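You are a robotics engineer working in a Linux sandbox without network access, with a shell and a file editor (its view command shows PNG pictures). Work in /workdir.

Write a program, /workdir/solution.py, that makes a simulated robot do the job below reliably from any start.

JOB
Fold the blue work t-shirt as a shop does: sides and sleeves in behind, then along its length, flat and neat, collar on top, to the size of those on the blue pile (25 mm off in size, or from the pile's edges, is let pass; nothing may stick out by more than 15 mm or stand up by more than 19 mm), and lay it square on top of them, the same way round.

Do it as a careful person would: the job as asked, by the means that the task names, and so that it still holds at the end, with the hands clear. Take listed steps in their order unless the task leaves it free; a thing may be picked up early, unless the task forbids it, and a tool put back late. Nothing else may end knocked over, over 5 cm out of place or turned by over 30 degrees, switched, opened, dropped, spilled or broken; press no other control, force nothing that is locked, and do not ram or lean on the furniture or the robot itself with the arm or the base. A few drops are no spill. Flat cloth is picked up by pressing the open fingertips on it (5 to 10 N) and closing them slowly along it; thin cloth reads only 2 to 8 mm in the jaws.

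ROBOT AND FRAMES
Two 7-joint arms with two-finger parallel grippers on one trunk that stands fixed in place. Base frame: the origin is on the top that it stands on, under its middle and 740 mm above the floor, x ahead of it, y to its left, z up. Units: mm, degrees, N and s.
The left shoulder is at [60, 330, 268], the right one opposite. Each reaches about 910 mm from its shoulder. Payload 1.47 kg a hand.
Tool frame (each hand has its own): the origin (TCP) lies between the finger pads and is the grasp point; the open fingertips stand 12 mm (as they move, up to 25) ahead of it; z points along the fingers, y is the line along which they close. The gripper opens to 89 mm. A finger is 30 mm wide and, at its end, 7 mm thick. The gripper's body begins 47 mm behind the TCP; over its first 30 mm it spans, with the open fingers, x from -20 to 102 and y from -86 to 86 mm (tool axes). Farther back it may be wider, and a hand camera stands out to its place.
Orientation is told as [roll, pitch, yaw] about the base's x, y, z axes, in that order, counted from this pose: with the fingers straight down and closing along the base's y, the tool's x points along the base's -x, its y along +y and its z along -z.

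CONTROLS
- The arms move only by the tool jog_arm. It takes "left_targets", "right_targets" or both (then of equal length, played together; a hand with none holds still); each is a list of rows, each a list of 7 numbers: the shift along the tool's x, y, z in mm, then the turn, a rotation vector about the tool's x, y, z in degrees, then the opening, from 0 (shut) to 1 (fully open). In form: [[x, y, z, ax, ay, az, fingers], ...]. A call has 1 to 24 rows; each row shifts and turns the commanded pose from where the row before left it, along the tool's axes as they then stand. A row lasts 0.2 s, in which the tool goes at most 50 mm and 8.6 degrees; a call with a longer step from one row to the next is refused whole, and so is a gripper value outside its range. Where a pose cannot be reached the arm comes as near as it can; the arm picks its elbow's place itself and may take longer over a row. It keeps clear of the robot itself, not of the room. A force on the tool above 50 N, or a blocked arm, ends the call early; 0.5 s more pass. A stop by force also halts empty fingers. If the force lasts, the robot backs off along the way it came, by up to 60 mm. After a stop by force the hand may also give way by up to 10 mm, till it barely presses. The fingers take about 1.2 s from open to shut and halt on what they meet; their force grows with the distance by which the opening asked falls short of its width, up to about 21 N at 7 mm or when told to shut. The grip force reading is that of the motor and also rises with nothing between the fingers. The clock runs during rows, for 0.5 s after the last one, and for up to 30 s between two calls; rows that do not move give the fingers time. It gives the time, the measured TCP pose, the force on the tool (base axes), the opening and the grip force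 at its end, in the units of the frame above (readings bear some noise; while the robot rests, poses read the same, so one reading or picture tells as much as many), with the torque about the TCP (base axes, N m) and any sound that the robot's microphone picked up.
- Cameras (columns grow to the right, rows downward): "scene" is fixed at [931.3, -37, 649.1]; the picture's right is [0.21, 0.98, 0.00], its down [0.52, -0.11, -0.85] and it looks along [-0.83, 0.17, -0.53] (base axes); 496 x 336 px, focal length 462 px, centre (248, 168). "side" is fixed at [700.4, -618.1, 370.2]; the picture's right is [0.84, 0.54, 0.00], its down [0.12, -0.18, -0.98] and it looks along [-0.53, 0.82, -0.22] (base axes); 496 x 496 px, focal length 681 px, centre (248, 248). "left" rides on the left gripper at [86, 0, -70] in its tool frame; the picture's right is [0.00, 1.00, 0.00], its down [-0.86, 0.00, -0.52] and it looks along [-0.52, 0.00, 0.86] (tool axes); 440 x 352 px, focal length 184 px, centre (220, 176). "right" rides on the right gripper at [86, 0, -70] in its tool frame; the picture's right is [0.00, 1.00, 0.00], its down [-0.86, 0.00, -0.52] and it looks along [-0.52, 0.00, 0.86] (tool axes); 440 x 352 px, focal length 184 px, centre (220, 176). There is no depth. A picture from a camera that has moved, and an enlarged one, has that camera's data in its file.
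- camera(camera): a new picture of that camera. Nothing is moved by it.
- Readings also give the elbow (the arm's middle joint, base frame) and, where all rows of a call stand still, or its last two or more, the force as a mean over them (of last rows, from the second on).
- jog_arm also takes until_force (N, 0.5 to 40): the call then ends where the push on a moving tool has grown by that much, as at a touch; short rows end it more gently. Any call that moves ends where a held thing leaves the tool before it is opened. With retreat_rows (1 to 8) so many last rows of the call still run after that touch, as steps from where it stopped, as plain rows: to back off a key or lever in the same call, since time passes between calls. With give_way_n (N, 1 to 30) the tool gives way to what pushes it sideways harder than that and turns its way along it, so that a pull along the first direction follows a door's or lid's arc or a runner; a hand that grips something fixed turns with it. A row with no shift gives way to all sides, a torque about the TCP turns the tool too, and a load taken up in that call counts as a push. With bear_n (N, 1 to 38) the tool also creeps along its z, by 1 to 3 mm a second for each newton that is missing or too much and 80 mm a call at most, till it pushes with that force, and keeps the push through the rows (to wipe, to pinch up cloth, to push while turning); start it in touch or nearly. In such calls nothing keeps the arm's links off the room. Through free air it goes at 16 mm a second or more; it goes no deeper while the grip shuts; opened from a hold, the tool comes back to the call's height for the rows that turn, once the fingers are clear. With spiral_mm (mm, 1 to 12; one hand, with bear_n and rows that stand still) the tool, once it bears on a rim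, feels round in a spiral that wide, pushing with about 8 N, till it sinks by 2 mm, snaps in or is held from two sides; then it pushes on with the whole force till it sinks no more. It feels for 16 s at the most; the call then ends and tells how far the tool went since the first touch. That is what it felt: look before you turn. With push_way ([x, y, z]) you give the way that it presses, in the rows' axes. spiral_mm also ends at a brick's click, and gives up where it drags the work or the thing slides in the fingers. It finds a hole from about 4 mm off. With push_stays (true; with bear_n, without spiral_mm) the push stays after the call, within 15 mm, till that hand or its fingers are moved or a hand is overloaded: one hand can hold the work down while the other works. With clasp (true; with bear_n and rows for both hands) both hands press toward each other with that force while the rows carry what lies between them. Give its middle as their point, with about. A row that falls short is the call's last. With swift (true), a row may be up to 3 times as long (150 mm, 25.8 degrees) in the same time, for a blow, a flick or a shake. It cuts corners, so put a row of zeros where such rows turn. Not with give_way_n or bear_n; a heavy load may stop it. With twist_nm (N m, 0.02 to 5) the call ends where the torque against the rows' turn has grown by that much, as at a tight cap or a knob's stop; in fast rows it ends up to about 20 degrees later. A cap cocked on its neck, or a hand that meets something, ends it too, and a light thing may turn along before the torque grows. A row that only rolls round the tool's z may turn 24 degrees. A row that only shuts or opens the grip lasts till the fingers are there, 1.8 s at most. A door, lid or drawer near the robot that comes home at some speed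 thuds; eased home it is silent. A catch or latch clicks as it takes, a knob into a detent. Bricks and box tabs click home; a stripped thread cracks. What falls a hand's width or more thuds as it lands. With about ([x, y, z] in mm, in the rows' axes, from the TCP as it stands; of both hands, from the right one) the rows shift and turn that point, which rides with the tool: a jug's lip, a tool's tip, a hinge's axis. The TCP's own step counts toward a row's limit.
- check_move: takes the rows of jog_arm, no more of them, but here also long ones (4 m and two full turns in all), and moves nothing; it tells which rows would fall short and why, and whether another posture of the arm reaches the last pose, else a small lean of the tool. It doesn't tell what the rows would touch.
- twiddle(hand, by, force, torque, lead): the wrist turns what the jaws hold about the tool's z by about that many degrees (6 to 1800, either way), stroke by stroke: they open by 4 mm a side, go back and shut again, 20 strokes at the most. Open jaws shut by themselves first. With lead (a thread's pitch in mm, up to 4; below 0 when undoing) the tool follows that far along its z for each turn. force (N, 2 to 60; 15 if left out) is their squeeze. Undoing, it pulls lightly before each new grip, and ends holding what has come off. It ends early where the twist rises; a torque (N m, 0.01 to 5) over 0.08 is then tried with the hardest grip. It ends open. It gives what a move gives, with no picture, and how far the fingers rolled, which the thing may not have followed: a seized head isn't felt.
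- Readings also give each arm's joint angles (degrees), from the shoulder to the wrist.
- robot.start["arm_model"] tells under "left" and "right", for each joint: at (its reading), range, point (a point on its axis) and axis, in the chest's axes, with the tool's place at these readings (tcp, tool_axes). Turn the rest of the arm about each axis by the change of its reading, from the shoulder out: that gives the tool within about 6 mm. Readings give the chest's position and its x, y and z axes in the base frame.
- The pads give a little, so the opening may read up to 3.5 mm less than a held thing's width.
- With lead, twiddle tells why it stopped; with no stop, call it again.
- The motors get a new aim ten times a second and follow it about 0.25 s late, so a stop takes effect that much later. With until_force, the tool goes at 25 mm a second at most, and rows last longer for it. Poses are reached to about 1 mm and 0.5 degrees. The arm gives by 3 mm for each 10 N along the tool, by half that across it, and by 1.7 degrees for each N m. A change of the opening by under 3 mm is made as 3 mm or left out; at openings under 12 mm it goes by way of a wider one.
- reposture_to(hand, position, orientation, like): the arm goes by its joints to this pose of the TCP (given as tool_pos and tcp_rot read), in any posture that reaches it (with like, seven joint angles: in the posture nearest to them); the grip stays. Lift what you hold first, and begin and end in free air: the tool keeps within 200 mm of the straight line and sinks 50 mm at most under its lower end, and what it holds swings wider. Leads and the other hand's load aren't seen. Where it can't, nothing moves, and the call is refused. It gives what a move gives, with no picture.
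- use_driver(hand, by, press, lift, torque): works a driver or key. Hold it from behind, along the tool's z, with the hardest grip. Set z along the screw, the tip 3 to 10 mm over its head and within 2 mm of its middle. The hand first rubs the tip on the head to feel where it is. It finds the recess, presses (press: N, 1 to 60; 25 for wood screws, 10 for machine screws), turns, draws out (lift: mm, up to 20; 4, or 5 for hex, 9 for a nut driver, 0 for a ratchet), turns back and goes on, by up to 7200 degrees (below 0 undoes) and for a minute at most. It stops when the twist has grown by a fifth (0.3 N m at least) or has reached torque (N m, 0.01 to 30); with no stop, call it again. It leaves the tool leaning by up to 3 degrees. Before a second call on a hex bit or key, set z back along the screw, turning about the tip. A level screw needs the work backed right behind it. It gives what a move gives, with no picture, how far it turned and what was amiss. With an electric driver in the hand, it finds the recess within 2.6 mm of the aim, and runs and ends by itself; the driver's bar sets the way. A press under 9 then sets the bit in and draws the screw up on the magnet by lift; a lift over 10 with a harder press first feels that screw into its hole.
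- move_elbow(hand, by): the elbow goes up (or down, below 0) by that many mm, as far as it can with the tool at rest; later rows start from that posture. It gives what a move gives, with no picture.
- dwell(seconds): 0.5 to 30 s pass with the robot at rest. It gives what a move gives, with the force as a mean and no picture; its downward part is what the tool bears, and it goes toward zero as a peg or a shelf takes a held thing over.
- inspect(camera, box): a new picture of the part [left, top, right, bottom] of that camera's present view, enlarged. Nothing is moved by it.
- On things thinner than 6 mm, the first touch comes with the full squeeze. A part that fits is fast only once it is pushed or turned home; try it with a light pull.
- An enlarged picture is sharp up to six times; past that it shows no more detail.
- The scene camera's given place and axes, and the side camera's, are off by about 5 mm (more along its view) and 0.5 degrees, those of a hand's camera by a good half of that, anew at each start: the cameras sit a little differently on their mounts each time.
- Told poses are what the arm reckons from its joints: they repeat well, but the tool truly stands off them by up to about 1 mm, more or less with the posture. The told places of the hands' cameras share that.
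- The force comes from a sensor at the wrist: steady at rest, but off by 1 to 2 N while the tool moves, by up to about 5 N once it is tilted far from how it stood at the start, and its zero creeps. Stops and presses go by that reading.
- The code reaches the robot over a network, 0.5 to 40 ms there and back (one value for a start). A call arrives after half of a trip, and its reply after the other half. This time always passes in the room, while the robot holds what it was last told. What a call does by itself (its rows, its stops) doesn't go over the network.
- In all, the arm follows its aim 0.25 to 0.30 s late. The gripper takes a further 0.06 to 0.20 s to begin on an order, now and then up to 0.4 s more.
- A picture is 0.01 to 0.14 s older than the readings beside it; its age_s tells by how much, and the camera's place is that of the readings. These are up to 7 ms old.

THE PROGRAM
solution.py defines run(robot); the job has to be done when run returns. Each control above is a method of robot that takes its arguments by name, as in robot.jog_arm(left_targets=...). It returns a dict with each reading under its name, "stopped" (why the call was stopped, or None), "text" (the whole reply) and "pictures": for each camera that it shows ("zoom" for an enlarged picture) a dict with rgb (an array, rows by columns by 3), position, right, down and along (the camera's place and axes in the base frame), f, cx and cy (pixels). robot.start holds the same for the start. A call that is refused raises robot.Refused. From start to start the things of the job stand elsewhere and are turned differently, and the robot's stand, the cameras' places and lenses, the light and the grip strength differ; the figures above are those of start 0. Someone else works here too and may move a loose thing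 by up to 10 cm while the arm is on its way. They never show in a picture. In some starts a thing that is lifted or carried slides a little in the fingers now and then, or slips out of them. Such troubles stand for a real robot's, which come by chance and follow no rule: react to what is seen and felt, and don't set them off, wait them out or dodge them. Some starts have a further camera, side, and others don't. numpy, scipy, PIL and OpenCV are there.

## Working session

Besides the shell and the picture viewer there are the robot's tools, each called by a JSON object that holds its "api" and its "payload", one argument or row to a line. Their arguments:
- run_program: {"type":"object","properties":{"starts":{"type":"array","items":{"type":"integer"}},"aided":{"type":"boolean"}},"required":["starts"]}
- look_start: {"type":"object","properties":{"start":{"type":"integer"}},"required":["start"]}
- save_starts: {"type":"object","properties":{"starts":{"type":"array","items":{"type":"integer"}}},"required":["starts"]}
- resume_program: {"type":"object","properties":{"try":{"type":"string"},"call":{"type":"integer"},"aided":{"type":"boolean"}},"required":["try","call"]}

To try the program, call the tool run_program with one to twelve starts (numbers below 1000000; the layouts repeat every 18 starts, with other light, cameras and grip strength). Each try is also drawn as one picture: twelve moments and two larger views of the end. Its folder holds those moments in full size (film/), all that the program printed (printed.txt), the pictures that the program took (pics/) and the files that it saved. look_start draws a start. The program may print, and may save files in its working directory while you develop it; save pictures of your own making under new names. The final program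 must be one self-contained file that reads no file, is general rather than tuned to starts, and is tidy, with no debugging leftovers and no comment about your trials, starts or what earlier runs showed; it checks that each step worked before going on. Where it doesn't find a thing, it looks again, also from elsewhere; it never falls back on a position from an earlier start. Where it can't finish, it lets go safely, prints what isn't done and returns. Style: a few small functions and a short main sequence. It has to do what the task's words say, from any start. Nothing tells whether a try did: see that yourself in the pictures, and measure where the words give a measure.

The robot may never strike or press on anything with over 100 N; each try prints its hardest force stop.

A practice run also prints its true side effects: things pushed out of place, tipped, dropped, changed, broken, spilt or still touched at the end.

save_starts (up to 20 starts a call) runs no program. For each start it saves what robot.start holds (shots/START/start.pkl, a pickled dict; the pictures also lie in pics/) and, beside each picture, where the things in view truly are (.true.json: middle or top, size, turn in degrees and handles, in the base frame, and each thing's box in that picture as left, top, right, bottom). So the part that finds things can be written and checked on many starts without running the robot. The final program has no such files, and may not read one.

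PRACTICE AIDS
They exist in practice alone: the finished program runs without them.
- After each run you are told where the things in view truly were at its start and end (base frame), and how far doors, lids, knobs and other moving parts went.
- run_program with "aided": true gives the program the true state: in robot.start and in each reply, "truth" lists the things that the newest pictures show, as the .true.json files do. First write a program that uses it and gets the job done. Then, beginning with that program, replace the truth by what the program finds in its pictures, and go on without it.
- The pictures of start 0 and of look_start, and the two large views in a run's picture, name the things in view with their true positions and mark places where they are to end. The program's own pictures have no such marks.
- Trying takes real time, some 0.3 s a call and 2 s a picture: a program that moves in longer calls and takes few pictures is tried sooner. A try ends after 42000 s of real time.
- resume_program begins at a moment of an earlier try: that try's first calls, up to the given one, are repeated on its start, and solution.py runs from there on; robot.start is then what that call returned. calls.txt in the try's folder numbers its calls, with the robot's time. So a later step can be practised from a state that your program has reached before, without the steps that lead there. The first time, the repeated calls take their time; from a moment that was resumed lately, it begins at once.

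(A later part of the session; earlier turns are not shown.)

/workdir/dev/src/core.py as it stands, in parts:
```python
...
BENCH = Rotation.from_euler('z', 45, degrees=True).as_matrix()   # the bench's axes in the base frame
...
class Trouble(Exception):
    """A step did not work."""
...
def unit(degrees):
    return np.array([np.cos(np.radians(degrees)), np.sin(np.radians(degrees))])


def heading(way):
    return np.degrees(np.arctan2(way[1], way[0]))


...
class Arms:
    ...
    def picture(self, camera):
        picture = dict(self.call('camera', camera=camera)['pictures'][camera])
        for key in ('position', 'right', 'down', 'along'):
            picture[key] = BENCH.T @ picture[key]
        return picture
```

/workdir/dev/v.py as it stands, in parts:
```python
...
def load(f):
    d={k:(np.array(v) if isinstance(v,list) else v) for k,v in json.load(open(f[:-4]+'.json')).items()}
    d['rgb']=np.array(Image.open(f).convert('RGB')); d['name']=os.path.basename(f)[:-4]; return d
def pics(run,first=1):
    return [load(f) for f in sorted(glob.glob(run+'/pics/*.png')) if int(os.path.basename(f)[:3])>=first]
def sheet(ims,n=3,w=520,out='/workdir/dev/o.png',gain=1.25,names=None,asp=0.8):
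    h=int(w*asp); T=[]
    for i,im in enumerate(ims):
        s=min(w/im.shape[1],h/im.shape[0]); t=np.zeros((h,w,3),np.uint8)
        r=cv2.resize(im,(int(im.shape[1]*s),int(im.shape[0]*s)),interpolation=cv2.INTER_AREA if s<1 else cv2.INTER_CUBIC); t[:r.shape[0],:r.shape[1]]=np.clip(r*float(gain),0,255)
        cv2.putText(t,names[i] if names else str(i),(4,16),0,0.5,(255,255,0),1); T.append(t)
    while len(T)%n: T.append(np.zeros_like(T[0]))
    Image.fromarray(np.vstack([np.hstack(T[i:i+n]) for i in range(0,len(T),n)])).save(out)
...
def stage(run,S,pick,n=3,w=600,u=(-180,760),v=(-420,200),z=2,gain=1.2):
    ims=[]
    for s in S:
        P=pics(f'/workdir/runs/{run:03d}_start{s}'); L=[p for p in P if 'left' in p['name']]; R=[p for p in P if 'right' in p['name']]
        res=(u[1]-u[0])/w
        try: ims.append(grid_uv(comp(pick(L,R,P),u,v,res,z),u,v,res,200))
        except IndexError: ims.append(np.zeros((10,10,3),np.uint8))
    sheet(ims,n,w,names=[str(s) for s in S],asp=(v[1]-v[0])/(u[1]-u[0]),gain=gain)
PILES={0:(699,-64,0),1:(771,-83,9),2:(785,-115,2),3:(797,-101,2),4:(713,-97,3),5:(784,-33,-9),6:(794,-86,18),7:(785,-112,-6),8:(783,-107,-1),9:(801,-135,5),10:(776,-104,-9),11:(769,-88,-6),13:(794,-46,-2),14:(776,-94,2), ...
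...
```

View /workdir/dev/o.png

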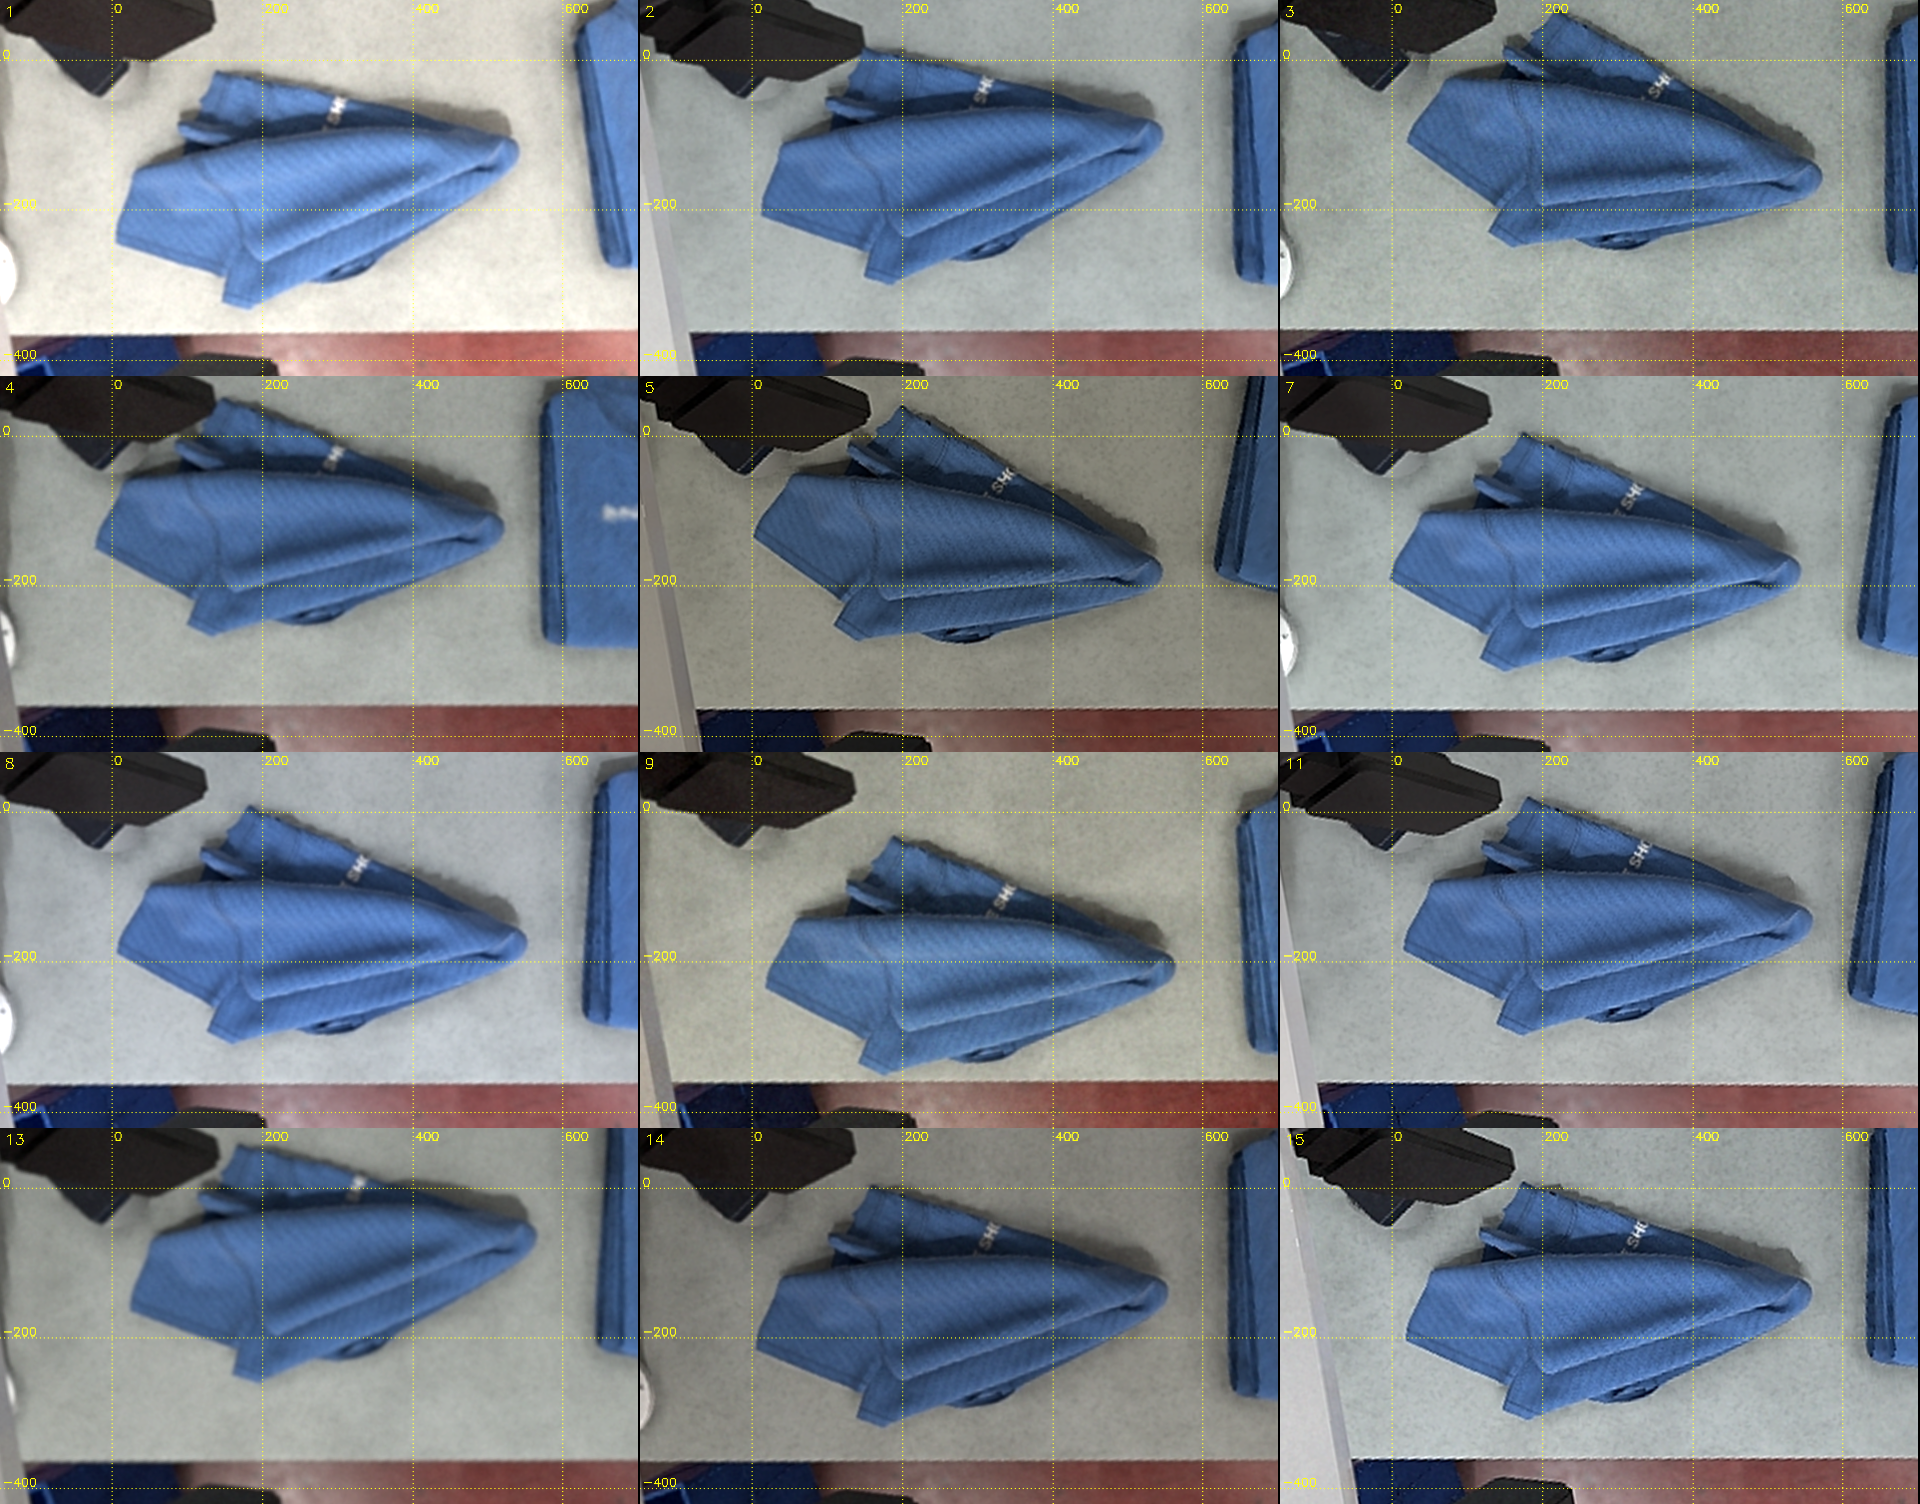

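```bash
cd /workdir/runs; for r in 011_start1 011_start3 011_start5 011_start7 011_start9 011_start13; do echo $r; awk '/A in/{f=1} /B fold/{f=0} f' $r/log.txt | grep -E "pic|B " | sed -E 's/q\[[^]]*\]//g; s/F\[[^]]*\]//g' | grep pic | cut -c1-130; done; grep -h "B right\|A in" 010_start2/log.txt | head -5 | cut -c1-200; python3 - <<'E'
import json,glob
for f in sorted(glob.glob('/workdir/shots/12/pics/*.true.json')):
    print(f,[(t['name'],t['centre'],t.get('yaw')) for t in json.load(open(f))['things']])
import pickle
s=pickle.load(open('/workdir/shots/12/start.pkl','rb')); print(s.keys()); print(s['arm_model']['right']['range'])
print(open('/workdir/runs/016_start7/pics/110_zoom.json').read())
from PIL import Image; print(Image.open('/workdir/runs/016_start7/pics/110_zoom.png').size)
E
```

```text
011_start1
   pic scene [[-94, -63, 12], [-3, -390, -139], [493, -391, -192], [397, 103, 19], [600, -199, 2]] top 26.0 open 0.74
   pic right [[-62, -50, 5], [-4, -389, -130], [500, -392, -193], [399, 102, 18], [600, -200, 2]] top 27.0 open 0.73
   pic right [[-63, -40, 2], [-21, -386, -116], [499, -392, -193], [398, 103, 18], [600, -200, 2]] top 27.0 open 0.73
   pic left [[-63, -40, 2], [-21, -386, -116], [499, -392, -193], [415, 114, 5], [603, -202, 2]] top 34.0 open 0.73
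   pic scene [[-63, -40, 2], [-21, -386, -116], [499, -392, -193], [415, 114, 5], [603, -202, 2]] top 34.0 open 0.73
   pic left [[-63, -40, 2], [-21, -386, -116], [515, -395, -189], [436, 117, 3], [602, -191, 2]] top 35.0 open 0.74
011_start3
   pic scene [[-88, -64, 25], [-15, -391, -151], [511, -396, -194], [400, 105, 23], [566, -216, 2]] top 30.0 open 0.7
   pic right [[-82, -52, 14], [-14, -390, -150], [511, -397, -194], [400, 105, 23], [566, -216, 2]] top 30.0 open 0.7
   pic right [[-78, -61, 6], [-27, -385, -135], [508, -398, -194], [400, 105, 23], [566, -216, 2]] top 30.0 open 0.7
   pic left [[-78, -61, 6], [-28, -386, -135], [504, -400, -196], [398, 122, 4], [566, -218, 2]] top 25.0 open 0.7
   pic scene [[-78, -61, 6], [-28, -386, -135], [504, -400, -196], [398, 122, 4], [566, -218, 2]] top 25.0 open 0.7
   pic left [[-78, -61, 6], [-28, -384, -135], [512, -403, -189], [416, 112, 1], [566, -209, 2]] top 24.0 open 0.7
011_start5
   pic scene [[-98, -63, 13], [-18, -389, -148], [506, -393, -194], [404, 105, 22], [566, -214, 2]] top 29.0 open 0.72
   pic right [[-87, -42, 2], [-16, -390, -147], [508, -396, -194], [404, 105, 22], [566, -214, 2]] top 29.0 open 0.71
   pic right [[-87, -54, 2], [-27, -389, -133], [505, -396, -194], [404, 105, 22], [566, -214, 2]] top 28.0 open 0.71
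   pic left [[-87, -54, 2], [-28, -389, -133], [501, -397, -196], [400, 107, 9], [566, -217, 2]] top 33.0 open 0.71
   pic scene [[-87, -54, 2], [-28, -389, -133], [501, -397, -196], [400, 107, 9], [566, -217, 2]] top 33.0 open 0.71
   pic left [[-87, -54, 2], [-28, -387, -133], [509, -403, -187], [415, 103, 7], [566, -206, 2]] top 33.0 open 0.71
011_start7
   pic scene [[-97, -64, 11], [-19, -390, -149], [508, -393, -196], [402, 105, 23], [595, -200, 2]] top 35.0 open 0.73
   pic right [[-91, -48, 2], [-17, -392, -147], [509, -397, -196], [402, 104, 23], [595, -200, 2]] top 35.0 open 0.73
   pic right [[-90, -62, 2], [-30, -387, -133], [505, -400, -195], [402, 104, 23], [595, -200, 2]] top 35.0 open 0.73
   pic left [[-90, -62, 2], [-30, -388, -132], [503, -401, -196], [404, 116, 11], [595, -203, 2]] top 29.0 open 0.74
   pic scene [[-90, -62, 2], [-30, -388, -132], [503, -401, -196], [404, 116, 11], [595, -203, 2]] top 29.0 open 0.74
   pic left [[-91, -62, 2], [-30, -387, -133], [510, -401, -191], [432, 122, 4], [595, -193, 2]] top 23.0 open 0.74
011_start9
   pic scene [[-96, -62, 15], [-42, -387, -140], [490, -400, -210], [410, 103, 21], [589, -218, 2]] top 26.0 open 0.72
   pic right [[-91, -43, 4], [-41, -386, -141], [491, -402, -210], [410, 103, 21], [589, -218, 2]] top 26.0 open 0.73
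   pic right [[-93, -54, 2], [-49, -384, -130], [489, -402, -210], [410, 103, 21], [589, -218, 2]] top 26.0 open 0.72
   pic left [[-93, -54, 2], [-49, -385, -129], [485, -399, -213], [414, 110, 5], [590, -223, 2]] top 24.0 open 0.72
   pic scene [[-93, -54, 2], [-49, -385, -129], [485, -399, -213], [414, 110, 5], [590, -223, 2]] top 24.0 open 0.72
   pic left [[-93, -54, 2], [-49, -384, -130], [488, -406, -205], [430, 99, 5], [587, -212, 2]] top 23.0 open 0.72
011_start13
   pic scene [[-95, -64, 12], [-18, -384, -144], [500, -405, -191], [405, 101, 22], [599, -202, 2]] top 27.0 open 0.73
   pic right [[-85, -45, 2], [-16, -387, -143], [501, -404, -191], [404, 102, 22], [599, -202, 2]] top 27.0 open 0.74
   pic right [[-86, -60, 2], [-30, -384, -125], [496, -406, -190], [404, 102, 22], [599, -202, 2]] top 27.0 open 0.73
   pic left [[-86, -60, 2], [-31, -385, -125], [497, -405, -191], [407, 120, 4], [600, -203, 2]] top 23.0 open 0.74
   pic scene [[-86, -60, 2], [-31, -385, -125], [497, -405, -191], [407, 120, 4], [600, -203, 2]] top 23.0 open 0.74
   pic left [[-86, -60, 2], [-30, -384, -125], [509, -403, -188], [421, 115, 2], [598, -193, 2]] top 21.0 open 0.74
16 A in t30.0 r24 |l [438, 78, 27] F[0.1, 0.1, -0.6] w0.0 q[20, -35, -46, 174, -30, 46, 27] |r [-64, -89, 16] F[0.1, 0.3, -0.7] w0.0 q[62, -26, 44, 172, 38, 39, 22] stopped in row 19 (left hand): the 
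18 B right t31.4 r26 |l [438, 78, 27] F[-0.1, -0.1, 0.1] w0.0 q[20, -35, -46, 174, -30, 46, 27] |r [-63, -90, 16] F[0.4, 0.5, -0.1] w26.8 q[62, -26, 44, 172, 38, 39, 22] 
19 B right t32.5 r27 |l [438, 78, 27] F[0.4, -0.1, -0.1] w0.0 q[20, -35, -46, 174, -30, 46, 27] |r [-60, -90, 121] F[-0.1, 0.6, -0.1] w26.8 q[63, -48, 32, 164, 29, 68, 24] 
20 B right t34.1 r28 |l [438, 77, 27] F[0.0, 0.0, 0.2] w0.0 q[20, -35, -46, 174, -30, 46, 27] |r [176, -205, 304] F[-1.4, 0.6, -0.9] w26.8 q[55, -48, 1, 151, 0, 46, 1] 
22 B right t35.6 r29 |l [438, 78, 27] F[0.4, -0.1, 0.1] w0.0 q[20, -35, -46, 174, -30, 46, 27] |r [-36, -133, 99] F[0.1, -0.1, -0.1] w26.8 q[84, -41, -1, 168, 4, 60, 29] 
/workdir/shots/12/pics/000_left.true.json [('blue work t-shirt', [285.0, 129.0, 17.0], None)]
/workdir/shots/12/pics/000_right.true.json [('blue work t-shirt', [285.0, 129.0, 17.0], None)]
/workdir/shots/12/pics/000_scene.true.json [('blue work t-shirt', [285.0, 129.0, 17.0], None)]
/workdir/shots/12/pics/000_side.true.json [('blue work t-shirt', [285.0, 129.0, 17.0], None)]
dict_keys(['stopped', 'text', 'time', 'left_tool_pos', 'left_tcp_rot', 'left_wrist_force', 'left_wrist_torque', 'left_gripper_width', 'left_grasp_force', 'left_joint angles', 'left_elbow', 'right_tool_pos', 'right_tcp_rot', 'right_wrist_force', 'right_wrist_torque', 'right_gripper_width', 'right_grasp_force', 'right_joint angles', 'right_elbow', 'chest position', 'chest axes', 'pictures', 'arm_model'])
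[[-175.0, 175.0], [-116.0, 118.0], [-175.0, 175.0], [-3.0, 181.0], [-175.0, 175.0], [-95.0, 178.0], [-175.0, 175.0]]
{"position": [649.9, 362.8, 300.0], "right": [0.2632, -0.9647, 0.001], "down": [-0.9647, -0.2632, 0.0042], "along": [-0.0037, -0.0021, -1.0], "f": 253.7, "cx": 220.0, "cy": 200.8, "age_s": 0.038}
(440, 352)
```

```bash
cd /workdir/dev; python3 - <<'E'
from v import *
S=[1,2,3,4,5,7,8,9,11,13,14,15]
stage(11,S,lambda L,R,P:[R[2],L[1]],n=3,w=640,u=(-150,720),v=(-420,180),z=3)
E
```

```text
(no output)
```

View /workdir/dev/o.png

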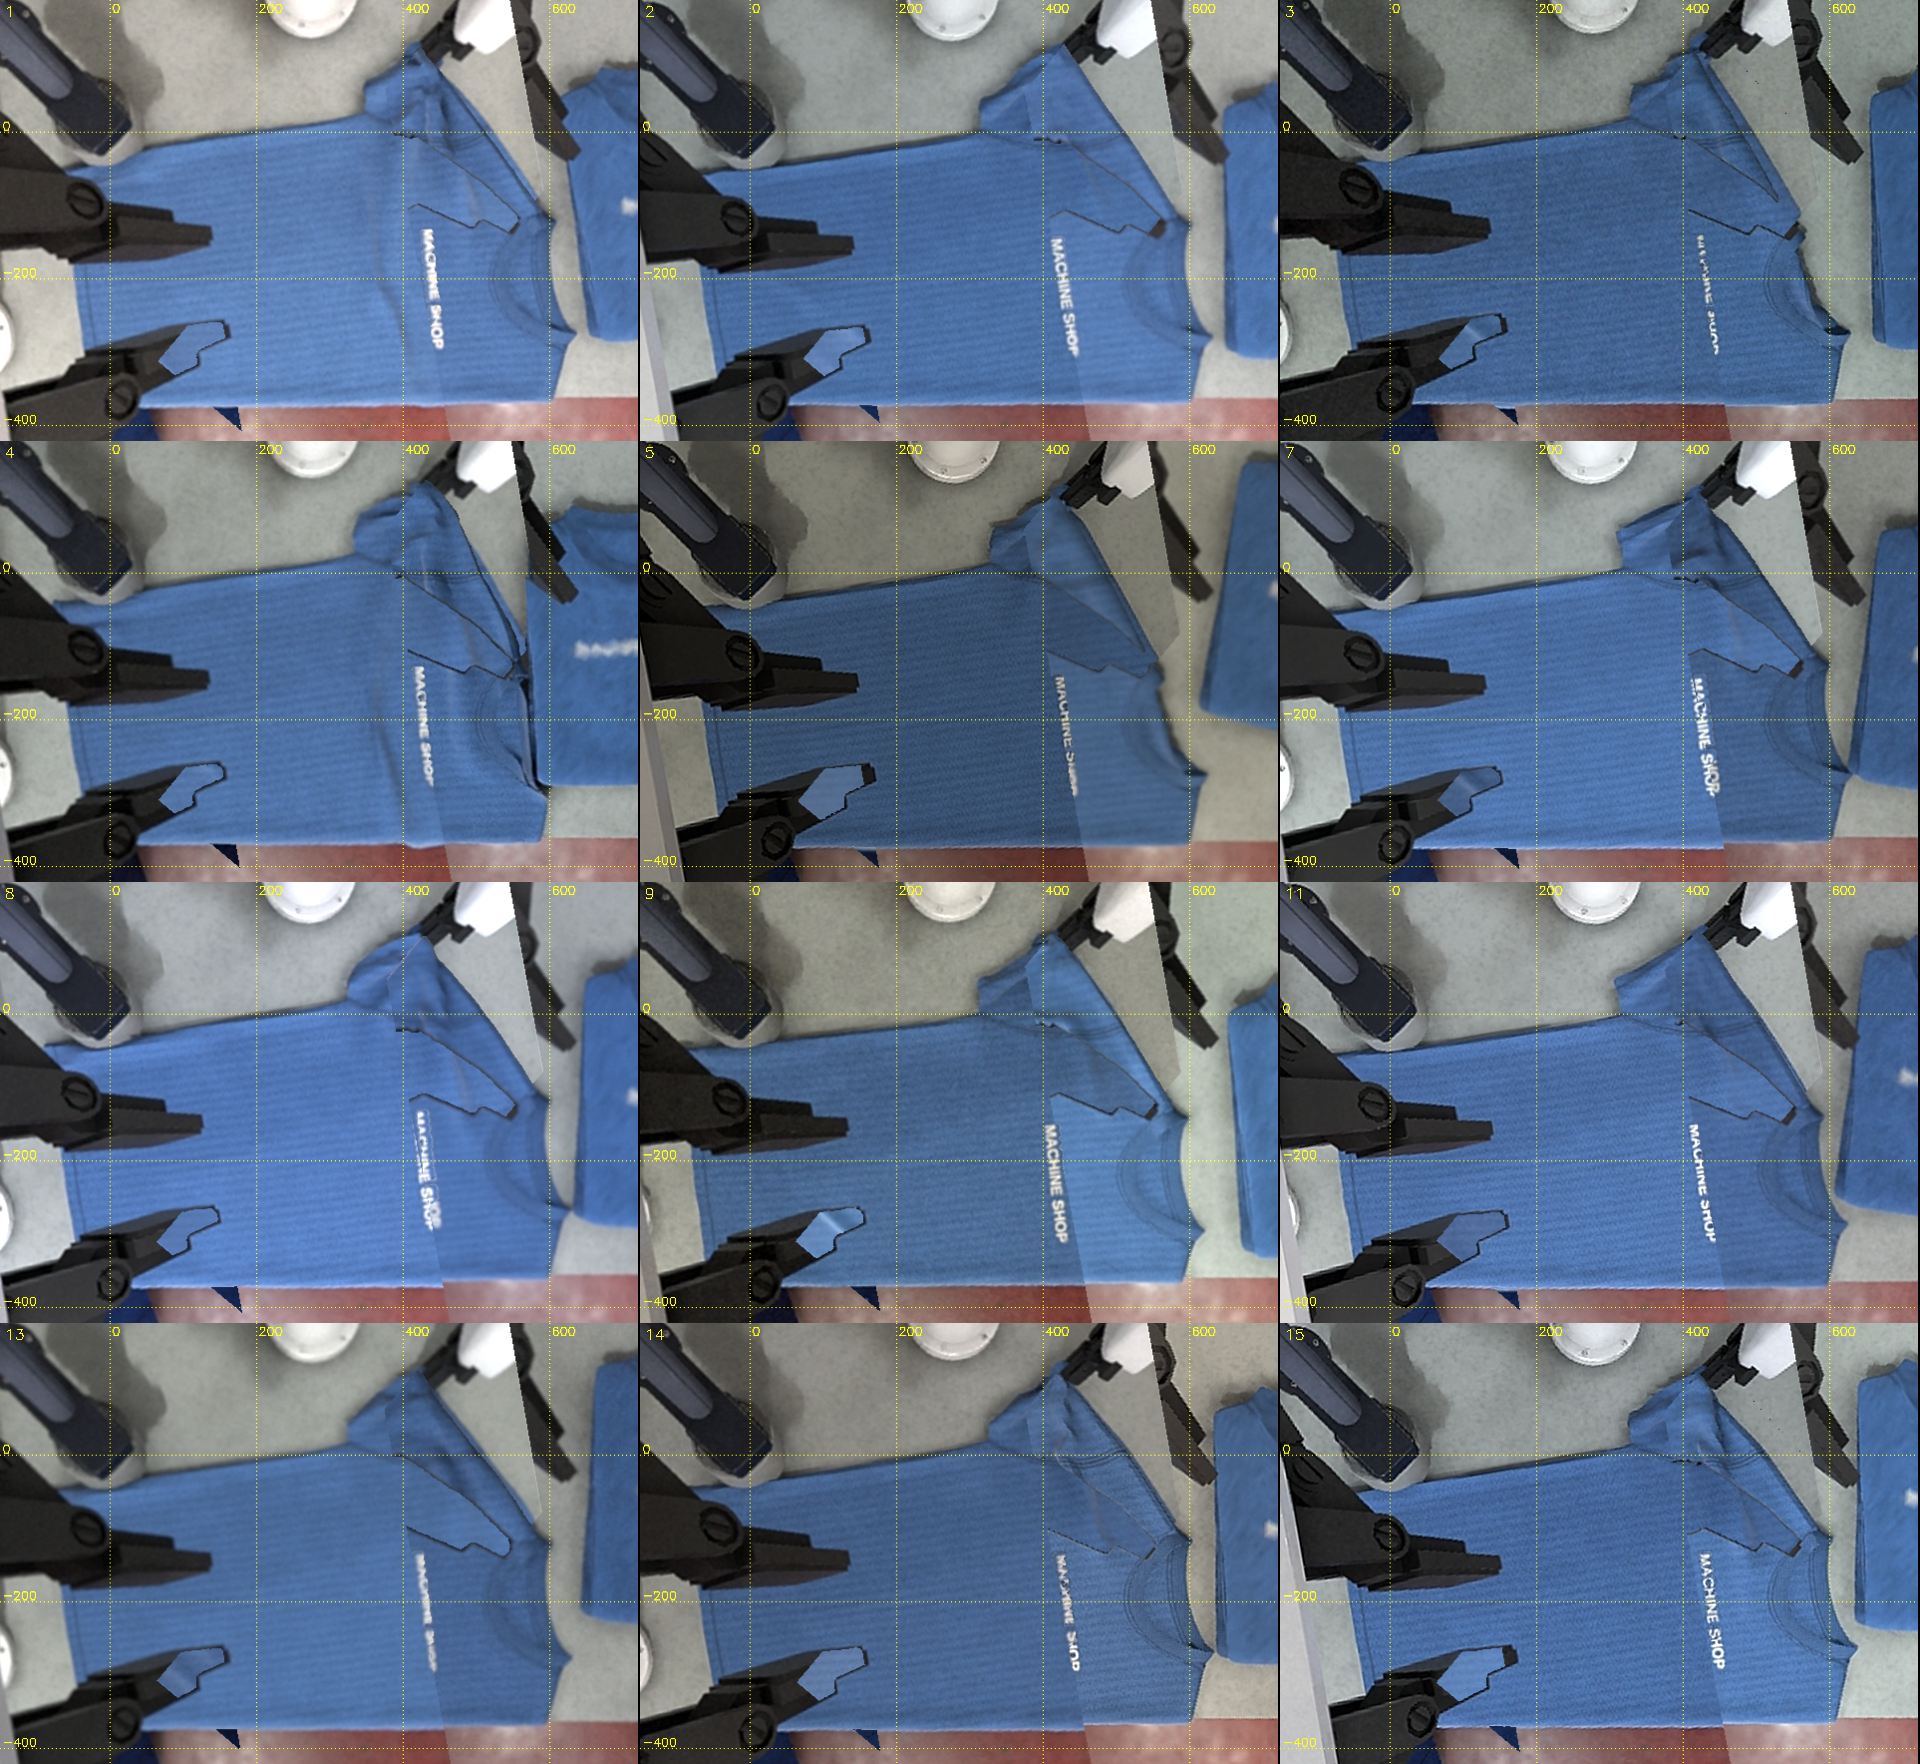

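```bash
cd /workdir/dev; python3 - <<'E'
from v import *
ims=[];N=[]
for s in (3,5,2):
    P=pics(f'/workdir/runs/011_start{s}')
    for i in (3,4,5,7,9,13):
        ims.append(P[i]['rgb']); N.append(f"{s} {P[i]['name']}")
order=[k*6+i for i in range(6) for k in range(3)]
sheet([ims[i] for i in order[:12]]+[ims[i] for i in order[12:15]],3,560,names=[N[i] for i in order],gain=1.5,asp=.72)
E
```

```text
(no output)
```

View /workdir/dev/o.png

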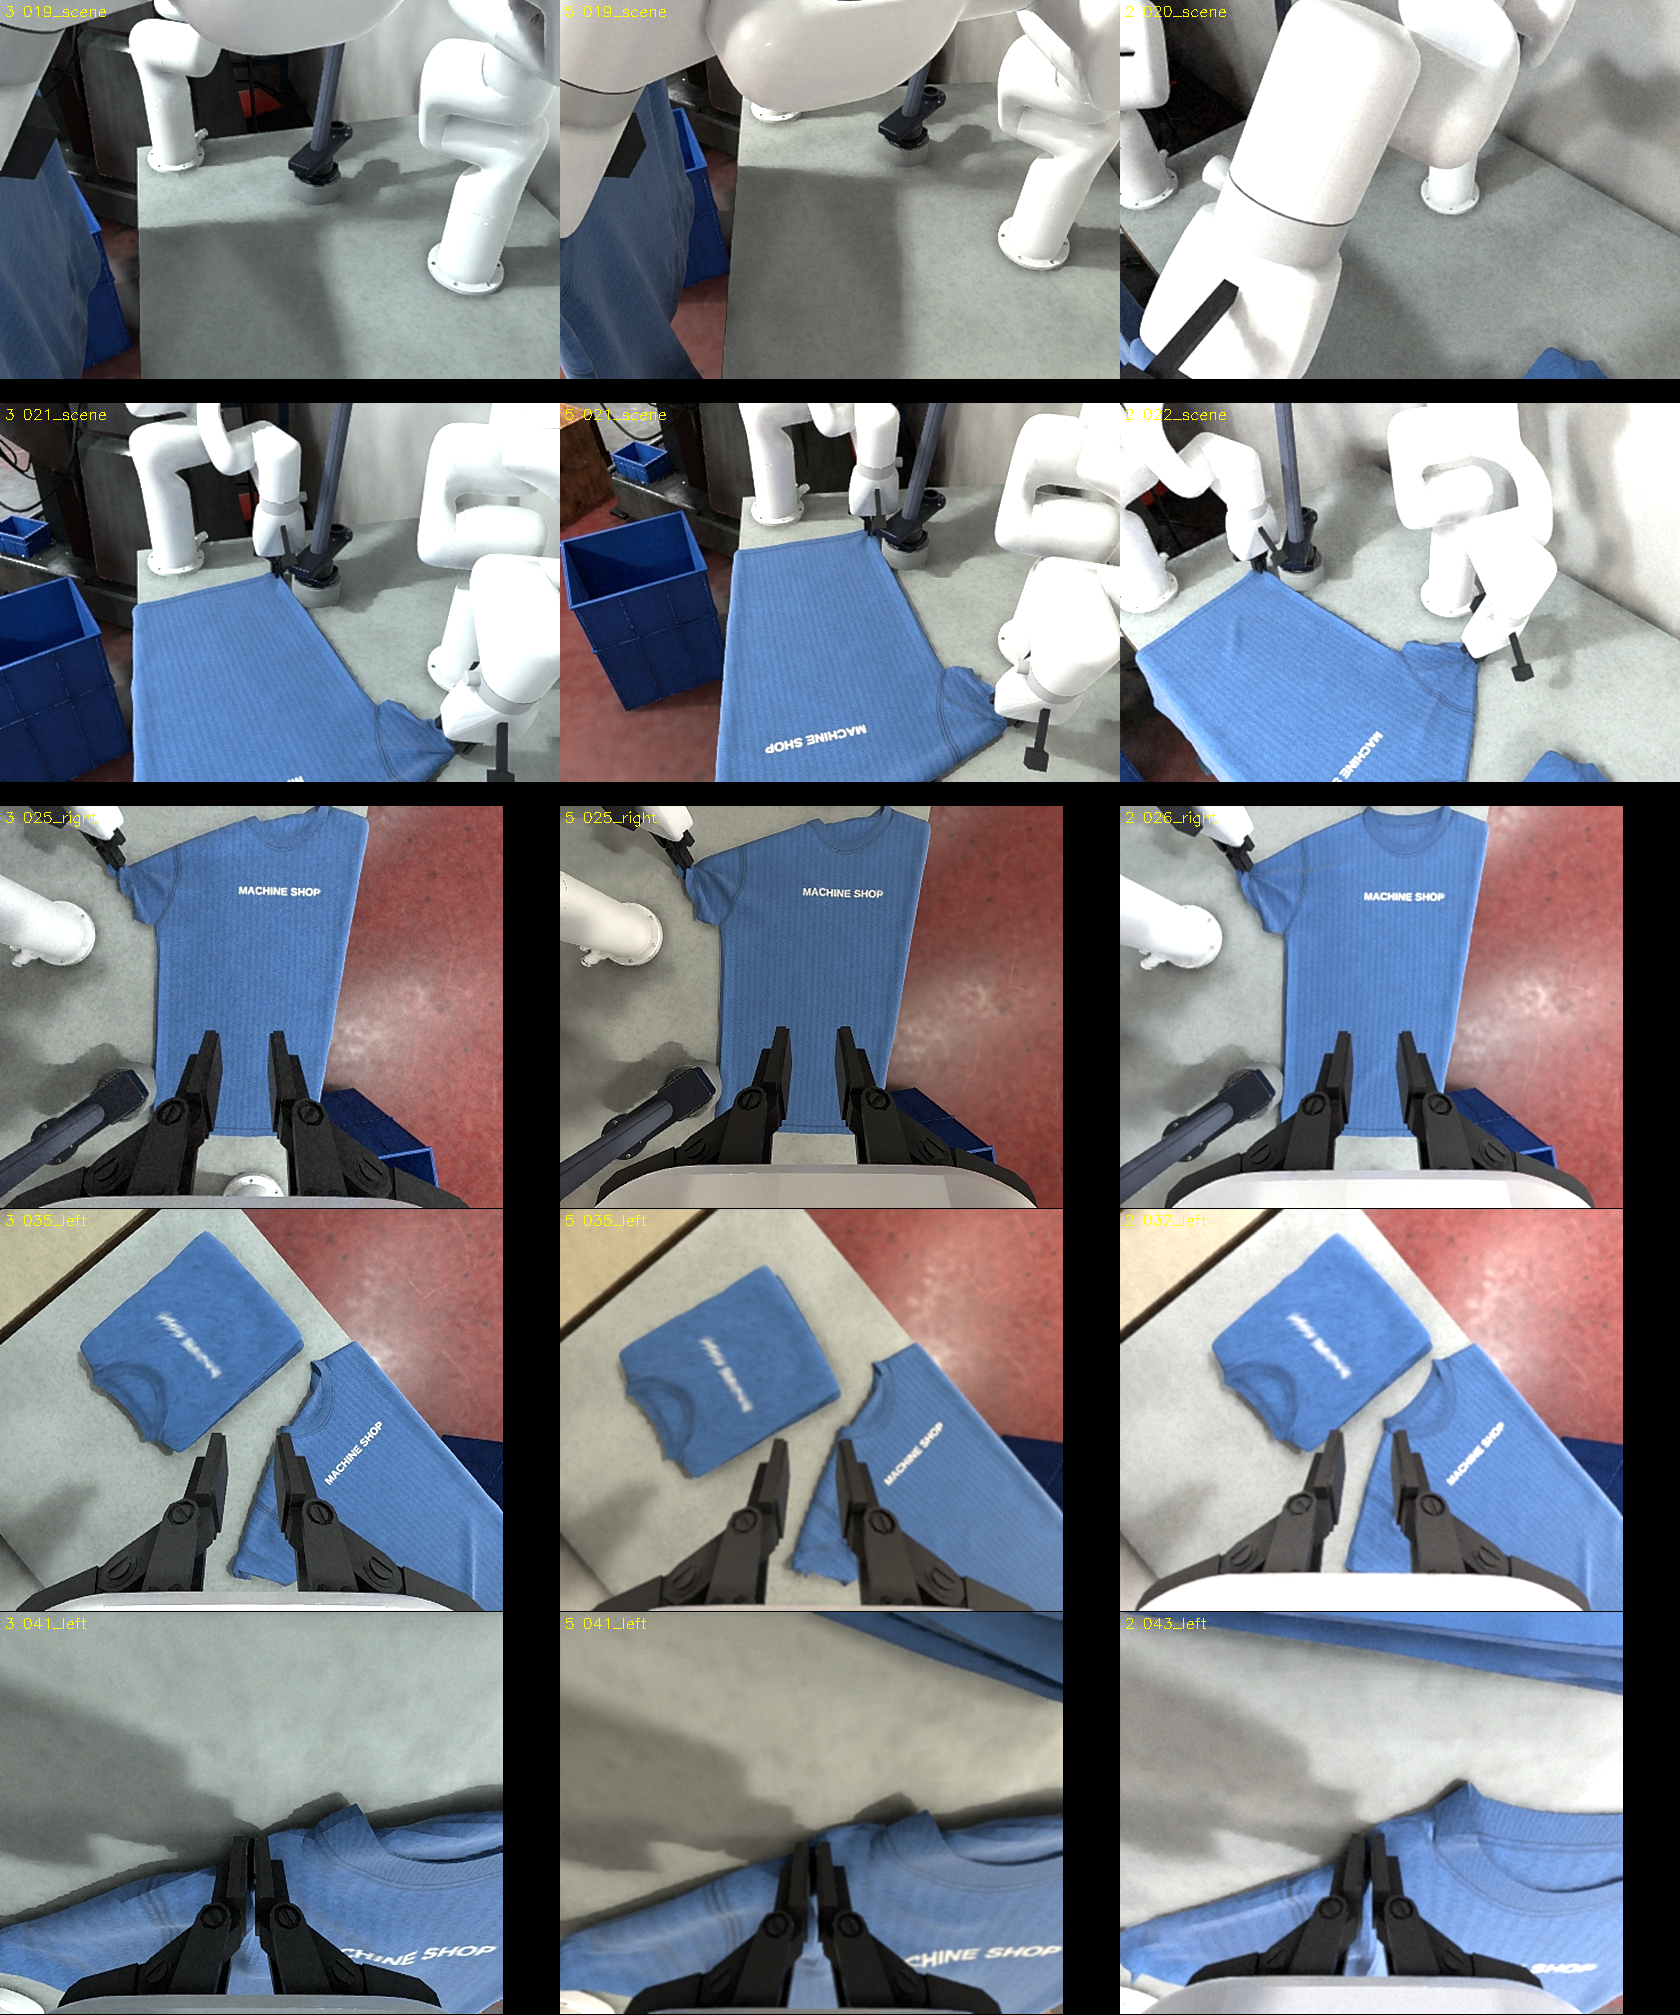

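```bash
cd /workdir/dev; grep -h -o "stopped.*" ../runs/011_start*/log.txt | cut -c1-200 | sort | uniq -c | head -20
cat > src/see.py <<'E'


# ---------------------------------------------------------------- seeing

def top_view(picture, height):
    """The picture's colour at each of PLACES, for what lies at that height; black where the hand may hide it."""
    rays = np.dstack([PLACES, np.full(PLACES.shape[:2], height)]) - picture['position']
    depth = np.maximum(rays @ picture['along'], 1)
    column = picture['cx'] + picture['f'] * (rays @ picture['right']) / depth - 0.5
    row = picture['cy'] + picture['f'] * (rays @ picture['down']) / depth - 0.5
    return cv2.remap(picture['rgb'].astype(np.float32), column.astype(np.float32), row.astype(np.float32), cv2.INTER_LINEAR)


def is_blue(colours):
    red, blue = colours[..., 0], colours[..., 2]
    return blue - red > 0.22 * (blue + red + 40)


def largest(mask):
    """The largest patch of a mask, with its holes filled."""
    labels, count = ndimage.label(ndimage.binary_opening(mask, iterations=2))
    return ndimage.binary_fill_holes(labels == 1 + np.argmax(np.bincount(labels.ravel(), minlength=2)[1:]))


def rim(points, way, lanes):
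    """The outermost of the points toward `way`, in narrow lanes that lie so far to its left."""
    along, aside = points @ unit(way), points @ unit(way + 90)
    reach = [along[np.abs(aside - lane) < 3].max(initial=-np.inf) for lane in lanes]
    if not np.isfinite(reach).all():
        raise Trouble('an edge is not where it should be')
    return np.outer(reach, unit(way)) + np.outer(lanes, unit(way + 90))


def edge(points, way, one, other):
    """The straight edge that faces about `way`, abreast of two places: its middle and the way it truly faces."""
    found = rim(points, way, np.linspace(one @ unit(way + 90), other @ unit(way + 90), 25))
    du, dv, u, v = cv2.fitLine(found.astype(np.float32), cv2.DIST_WELSCH, 3, 0.01, 0.001).ravel()
    return np.array([u, v], float), way + (heading([du, dv]) - way) % 180 - 90
E
cat > tv.py <<'E'
from v import *
G={}; exec(open('src/core.py').read(),G)
G['PLACES']=np.dstack(np.meshgrid(np.arange(-200,1050,2.),np.arange(-354,260,2.)))
exec(open('src/see.py').read(),G); globals().update({k:v for k,v in G.items() if k[0]!='_' and k not in('DOWN',)})
def bp(p):
    p=dict(p)
    for k in ('position','right','down','along'): p[k]=BENCH.T@p[k]
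    return p
E
python3 - <<'E'
from tv import *
import re,time
for s in [1,2,3,4,5,7,8,9,11,13,14,15]:
    P=pics(f'/workdir/runs/011_start{s}'); L=[bp(p) for p in P if 'left' in p['name']]; R=[bp(p) for p in P if 'right' in p['name']]
    t=time.time(); c=top_view(L[0],35); m=largest(is_blue(c)); pts=PLACES[m]
    far=pts[pts[:,0]>pts[:,0].max()-230].mean(0)
    p,w=edge(pts,0,far+[0,-100],far+[0,100]); x,y=unit(w),unit(w+90)
    q,w2=edge(pts,w-90,p-40*x,p-230*x)
    corner=(p@x)*x+(q@y)*y
    p,w=edge(pts,w,corner+30*y,corner+280*y); x,y=unit(w),unit(w+90)
    nr,w3=edge(pts,w+180,corner+30*y,corner+280*y)
    width=(p-nr)@x; length=(pts@y).max()-q@y
    cen=((p+nr)@x/2)*x+(q@y+length/2)*y
    T=PILES[s]
    print(s,'pile err',((cen-T[:2])@np.array([x,y]).T).round(1),'rot',np.round([w-T[2],w2+90-T[2],w3-180-T[2]],1),round(width),round(length),'blue',np.percentile(((c[...,2]-c[...,0])/(c[...,2]+c[...,0]+40))[m],[10,50,90]).round(2),round(time.time()-t,2))
E
```

```text
      1 stopped in row 3 (left hand): the force on the tool passed its limit at 77 N (the readings are from after the stop); the commanded pose is now the measured one
      1 stopped in row 7 (left hand): the held thing left the tool; the commanded pose is now the measured one
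      1 stopped in row 9 (left hand): the force on the tool passed its limit at 66 N (the readings are from after the stop); the commanded pose is now the measured one
1 pile err [-2.1 -0.9] rot [-0.8 -0.4  1.9] 268 346 blue [0.28 0.3  0.31] 0.03
2 pile err [1.9 0.1] rot [-0.9 -0.2  1.4] 269 347 blue [0.29 0.32 0.32] 0.02
3 pile err [-0.2 -1.3] rot [-0.5  0.   1.5] 273 353 blue [0.3  0.33 0.34] 0.02
4 pile err [1.8 2.9] rot [-1.8 -1.5  5. ] 267 354 blue [0.29 0.33 0.33] 0.02
5 pile err [-2. -5.] rot [-0.8 -0.9  1.7] 268 347 blue [0.24 0.27 0.28] 0.02
7 pile err [1.6 0.2] rot [-1.2 -0.7  1.1] 268 347 blue [0.28 0.31 0.32] 0.02
8 pile err [-2.1 -0.6] rot [-1.4 -0.5  1.2] 263 341 blue [0.31 0.34 0.35] 0.02
9 pile err [-1.2  1.6] rot [-0.7  0.1  1.5] 268 346 blue [0.28 0.31 0.32] 0.02
11 pile err [-0.3 -3.8] rot [-0.9 -0.2  2.2] 271 350 blue [0.28 0.31 0.33] 0.02
13 pile err [-1.4 -2.4] rot [-1.1 -1.2  0.9] 270 348 blue [0.27 0.31 0.31] 0.02
14 pile err [-1.3  1.2] rot [-0.8 -0.2  1.6] 269 347 blue [0.25 0.27 0.28] 0.02
15 pile err [ 0.7 -2. ] rot [-0.9 -1.2  0.6] 267 344 blue [0.29 0.33 0.33] 0.02
```

```bash
cd /workdir/runs; grep -B4 -A3 "held thing left" 011_start*/log.txt | sed -E 's/q\[[^]]*\]//g' | cut -c1-260; grep "passed its limit" 011_start*/log.txt | cut -c1-200; grep -l "held thing left" */log.txt */printed.txt 2>/dev/null
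```

```text
011_start4/log.txt-67 D pinch t102.8 r2142 |l [261, -230, 7] F[-0.2, -0.1, 0.6] w36.1  |r [202, -2, 7] F[-0.1, -0.1, -0.1] w35.3  
011_start4/log.txt-68 D pinch t114.1 r2476 |l [262, -232, 2] F[0.8, 0.1, 7.4] w1.7  |r [204, 0, 3] F[-0.4, 0.3, 6.9] w3.1  
011_start4/log.txt-   pic left [[-11, -190, 2], [231, -392, -18], [530, -30, 19], [460, -100, 20], [564, -34, 33]] top 58.0 open 0.48
011_start4/log.txt-   pic right [[-11, -190, 2], [231, -392, -18], [530, -30, 19], [460, -100, 20], [564, -34, 33]] top 58.0 open 0.48
011_start4/log.txt:71 D lift t116.2 r2527 |l [395, -289, 249] F[0.7, 0.1, 0.4] w0.8  |r [259, -89, 248] F[-0.2, 0.2, -0.6] w2.8  stopped in row 7 (left hand): the held thing left the tool; the commanded pose is now the measured one
011_start4/log.txt-   pic scene [[127, -94, 2], [216, -272, 13], [470, -26, 19], [405, -118, 15], [503, -17, 22]] top 260.0 open 0.32
011_start4/log.txt-   pic side [[127, -94, 2], [216, -272, 13], [470, -26, 19], [405, -118, 15], [503, -17, 22]] top 260.0 open 0.32
011_start4/log.txt-74 D over t120.4 r2613 |l [847, 69, 414] F[0.4, -0.1, 0.6] w0.8  |r [604, 79, 415] F[-1.5, 1.1, 0.4] w2.8  
011_start4/log.txt:49 C pinch t76.1 r1693 |l [556, -171, 41] F[-0.5, 0.1, 2.6] w35.3 q[-12, 13, 19, 131, -7, 36, 72] |r [-12, -315, 34] F[-0.3, 0.1, -1.3] w36.1 q[36, -35, -1, 178, -4, 45, -21] stoppe
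011_start4/log.txt:56 C fold t87.8 r2030 |l [575, -144, 38] F[0.8, 0.6, 6.1] w3.6 q[-10, 26, 20, 111, -19, 65, 82] |r [-13, -289, 17] F[0.8, 0.4, 0.9] w0.0 q[43, -17, -17, 169, 9, 47, -40] stopped in 
011_start4/log.txt
007_start8/printed.txt
```

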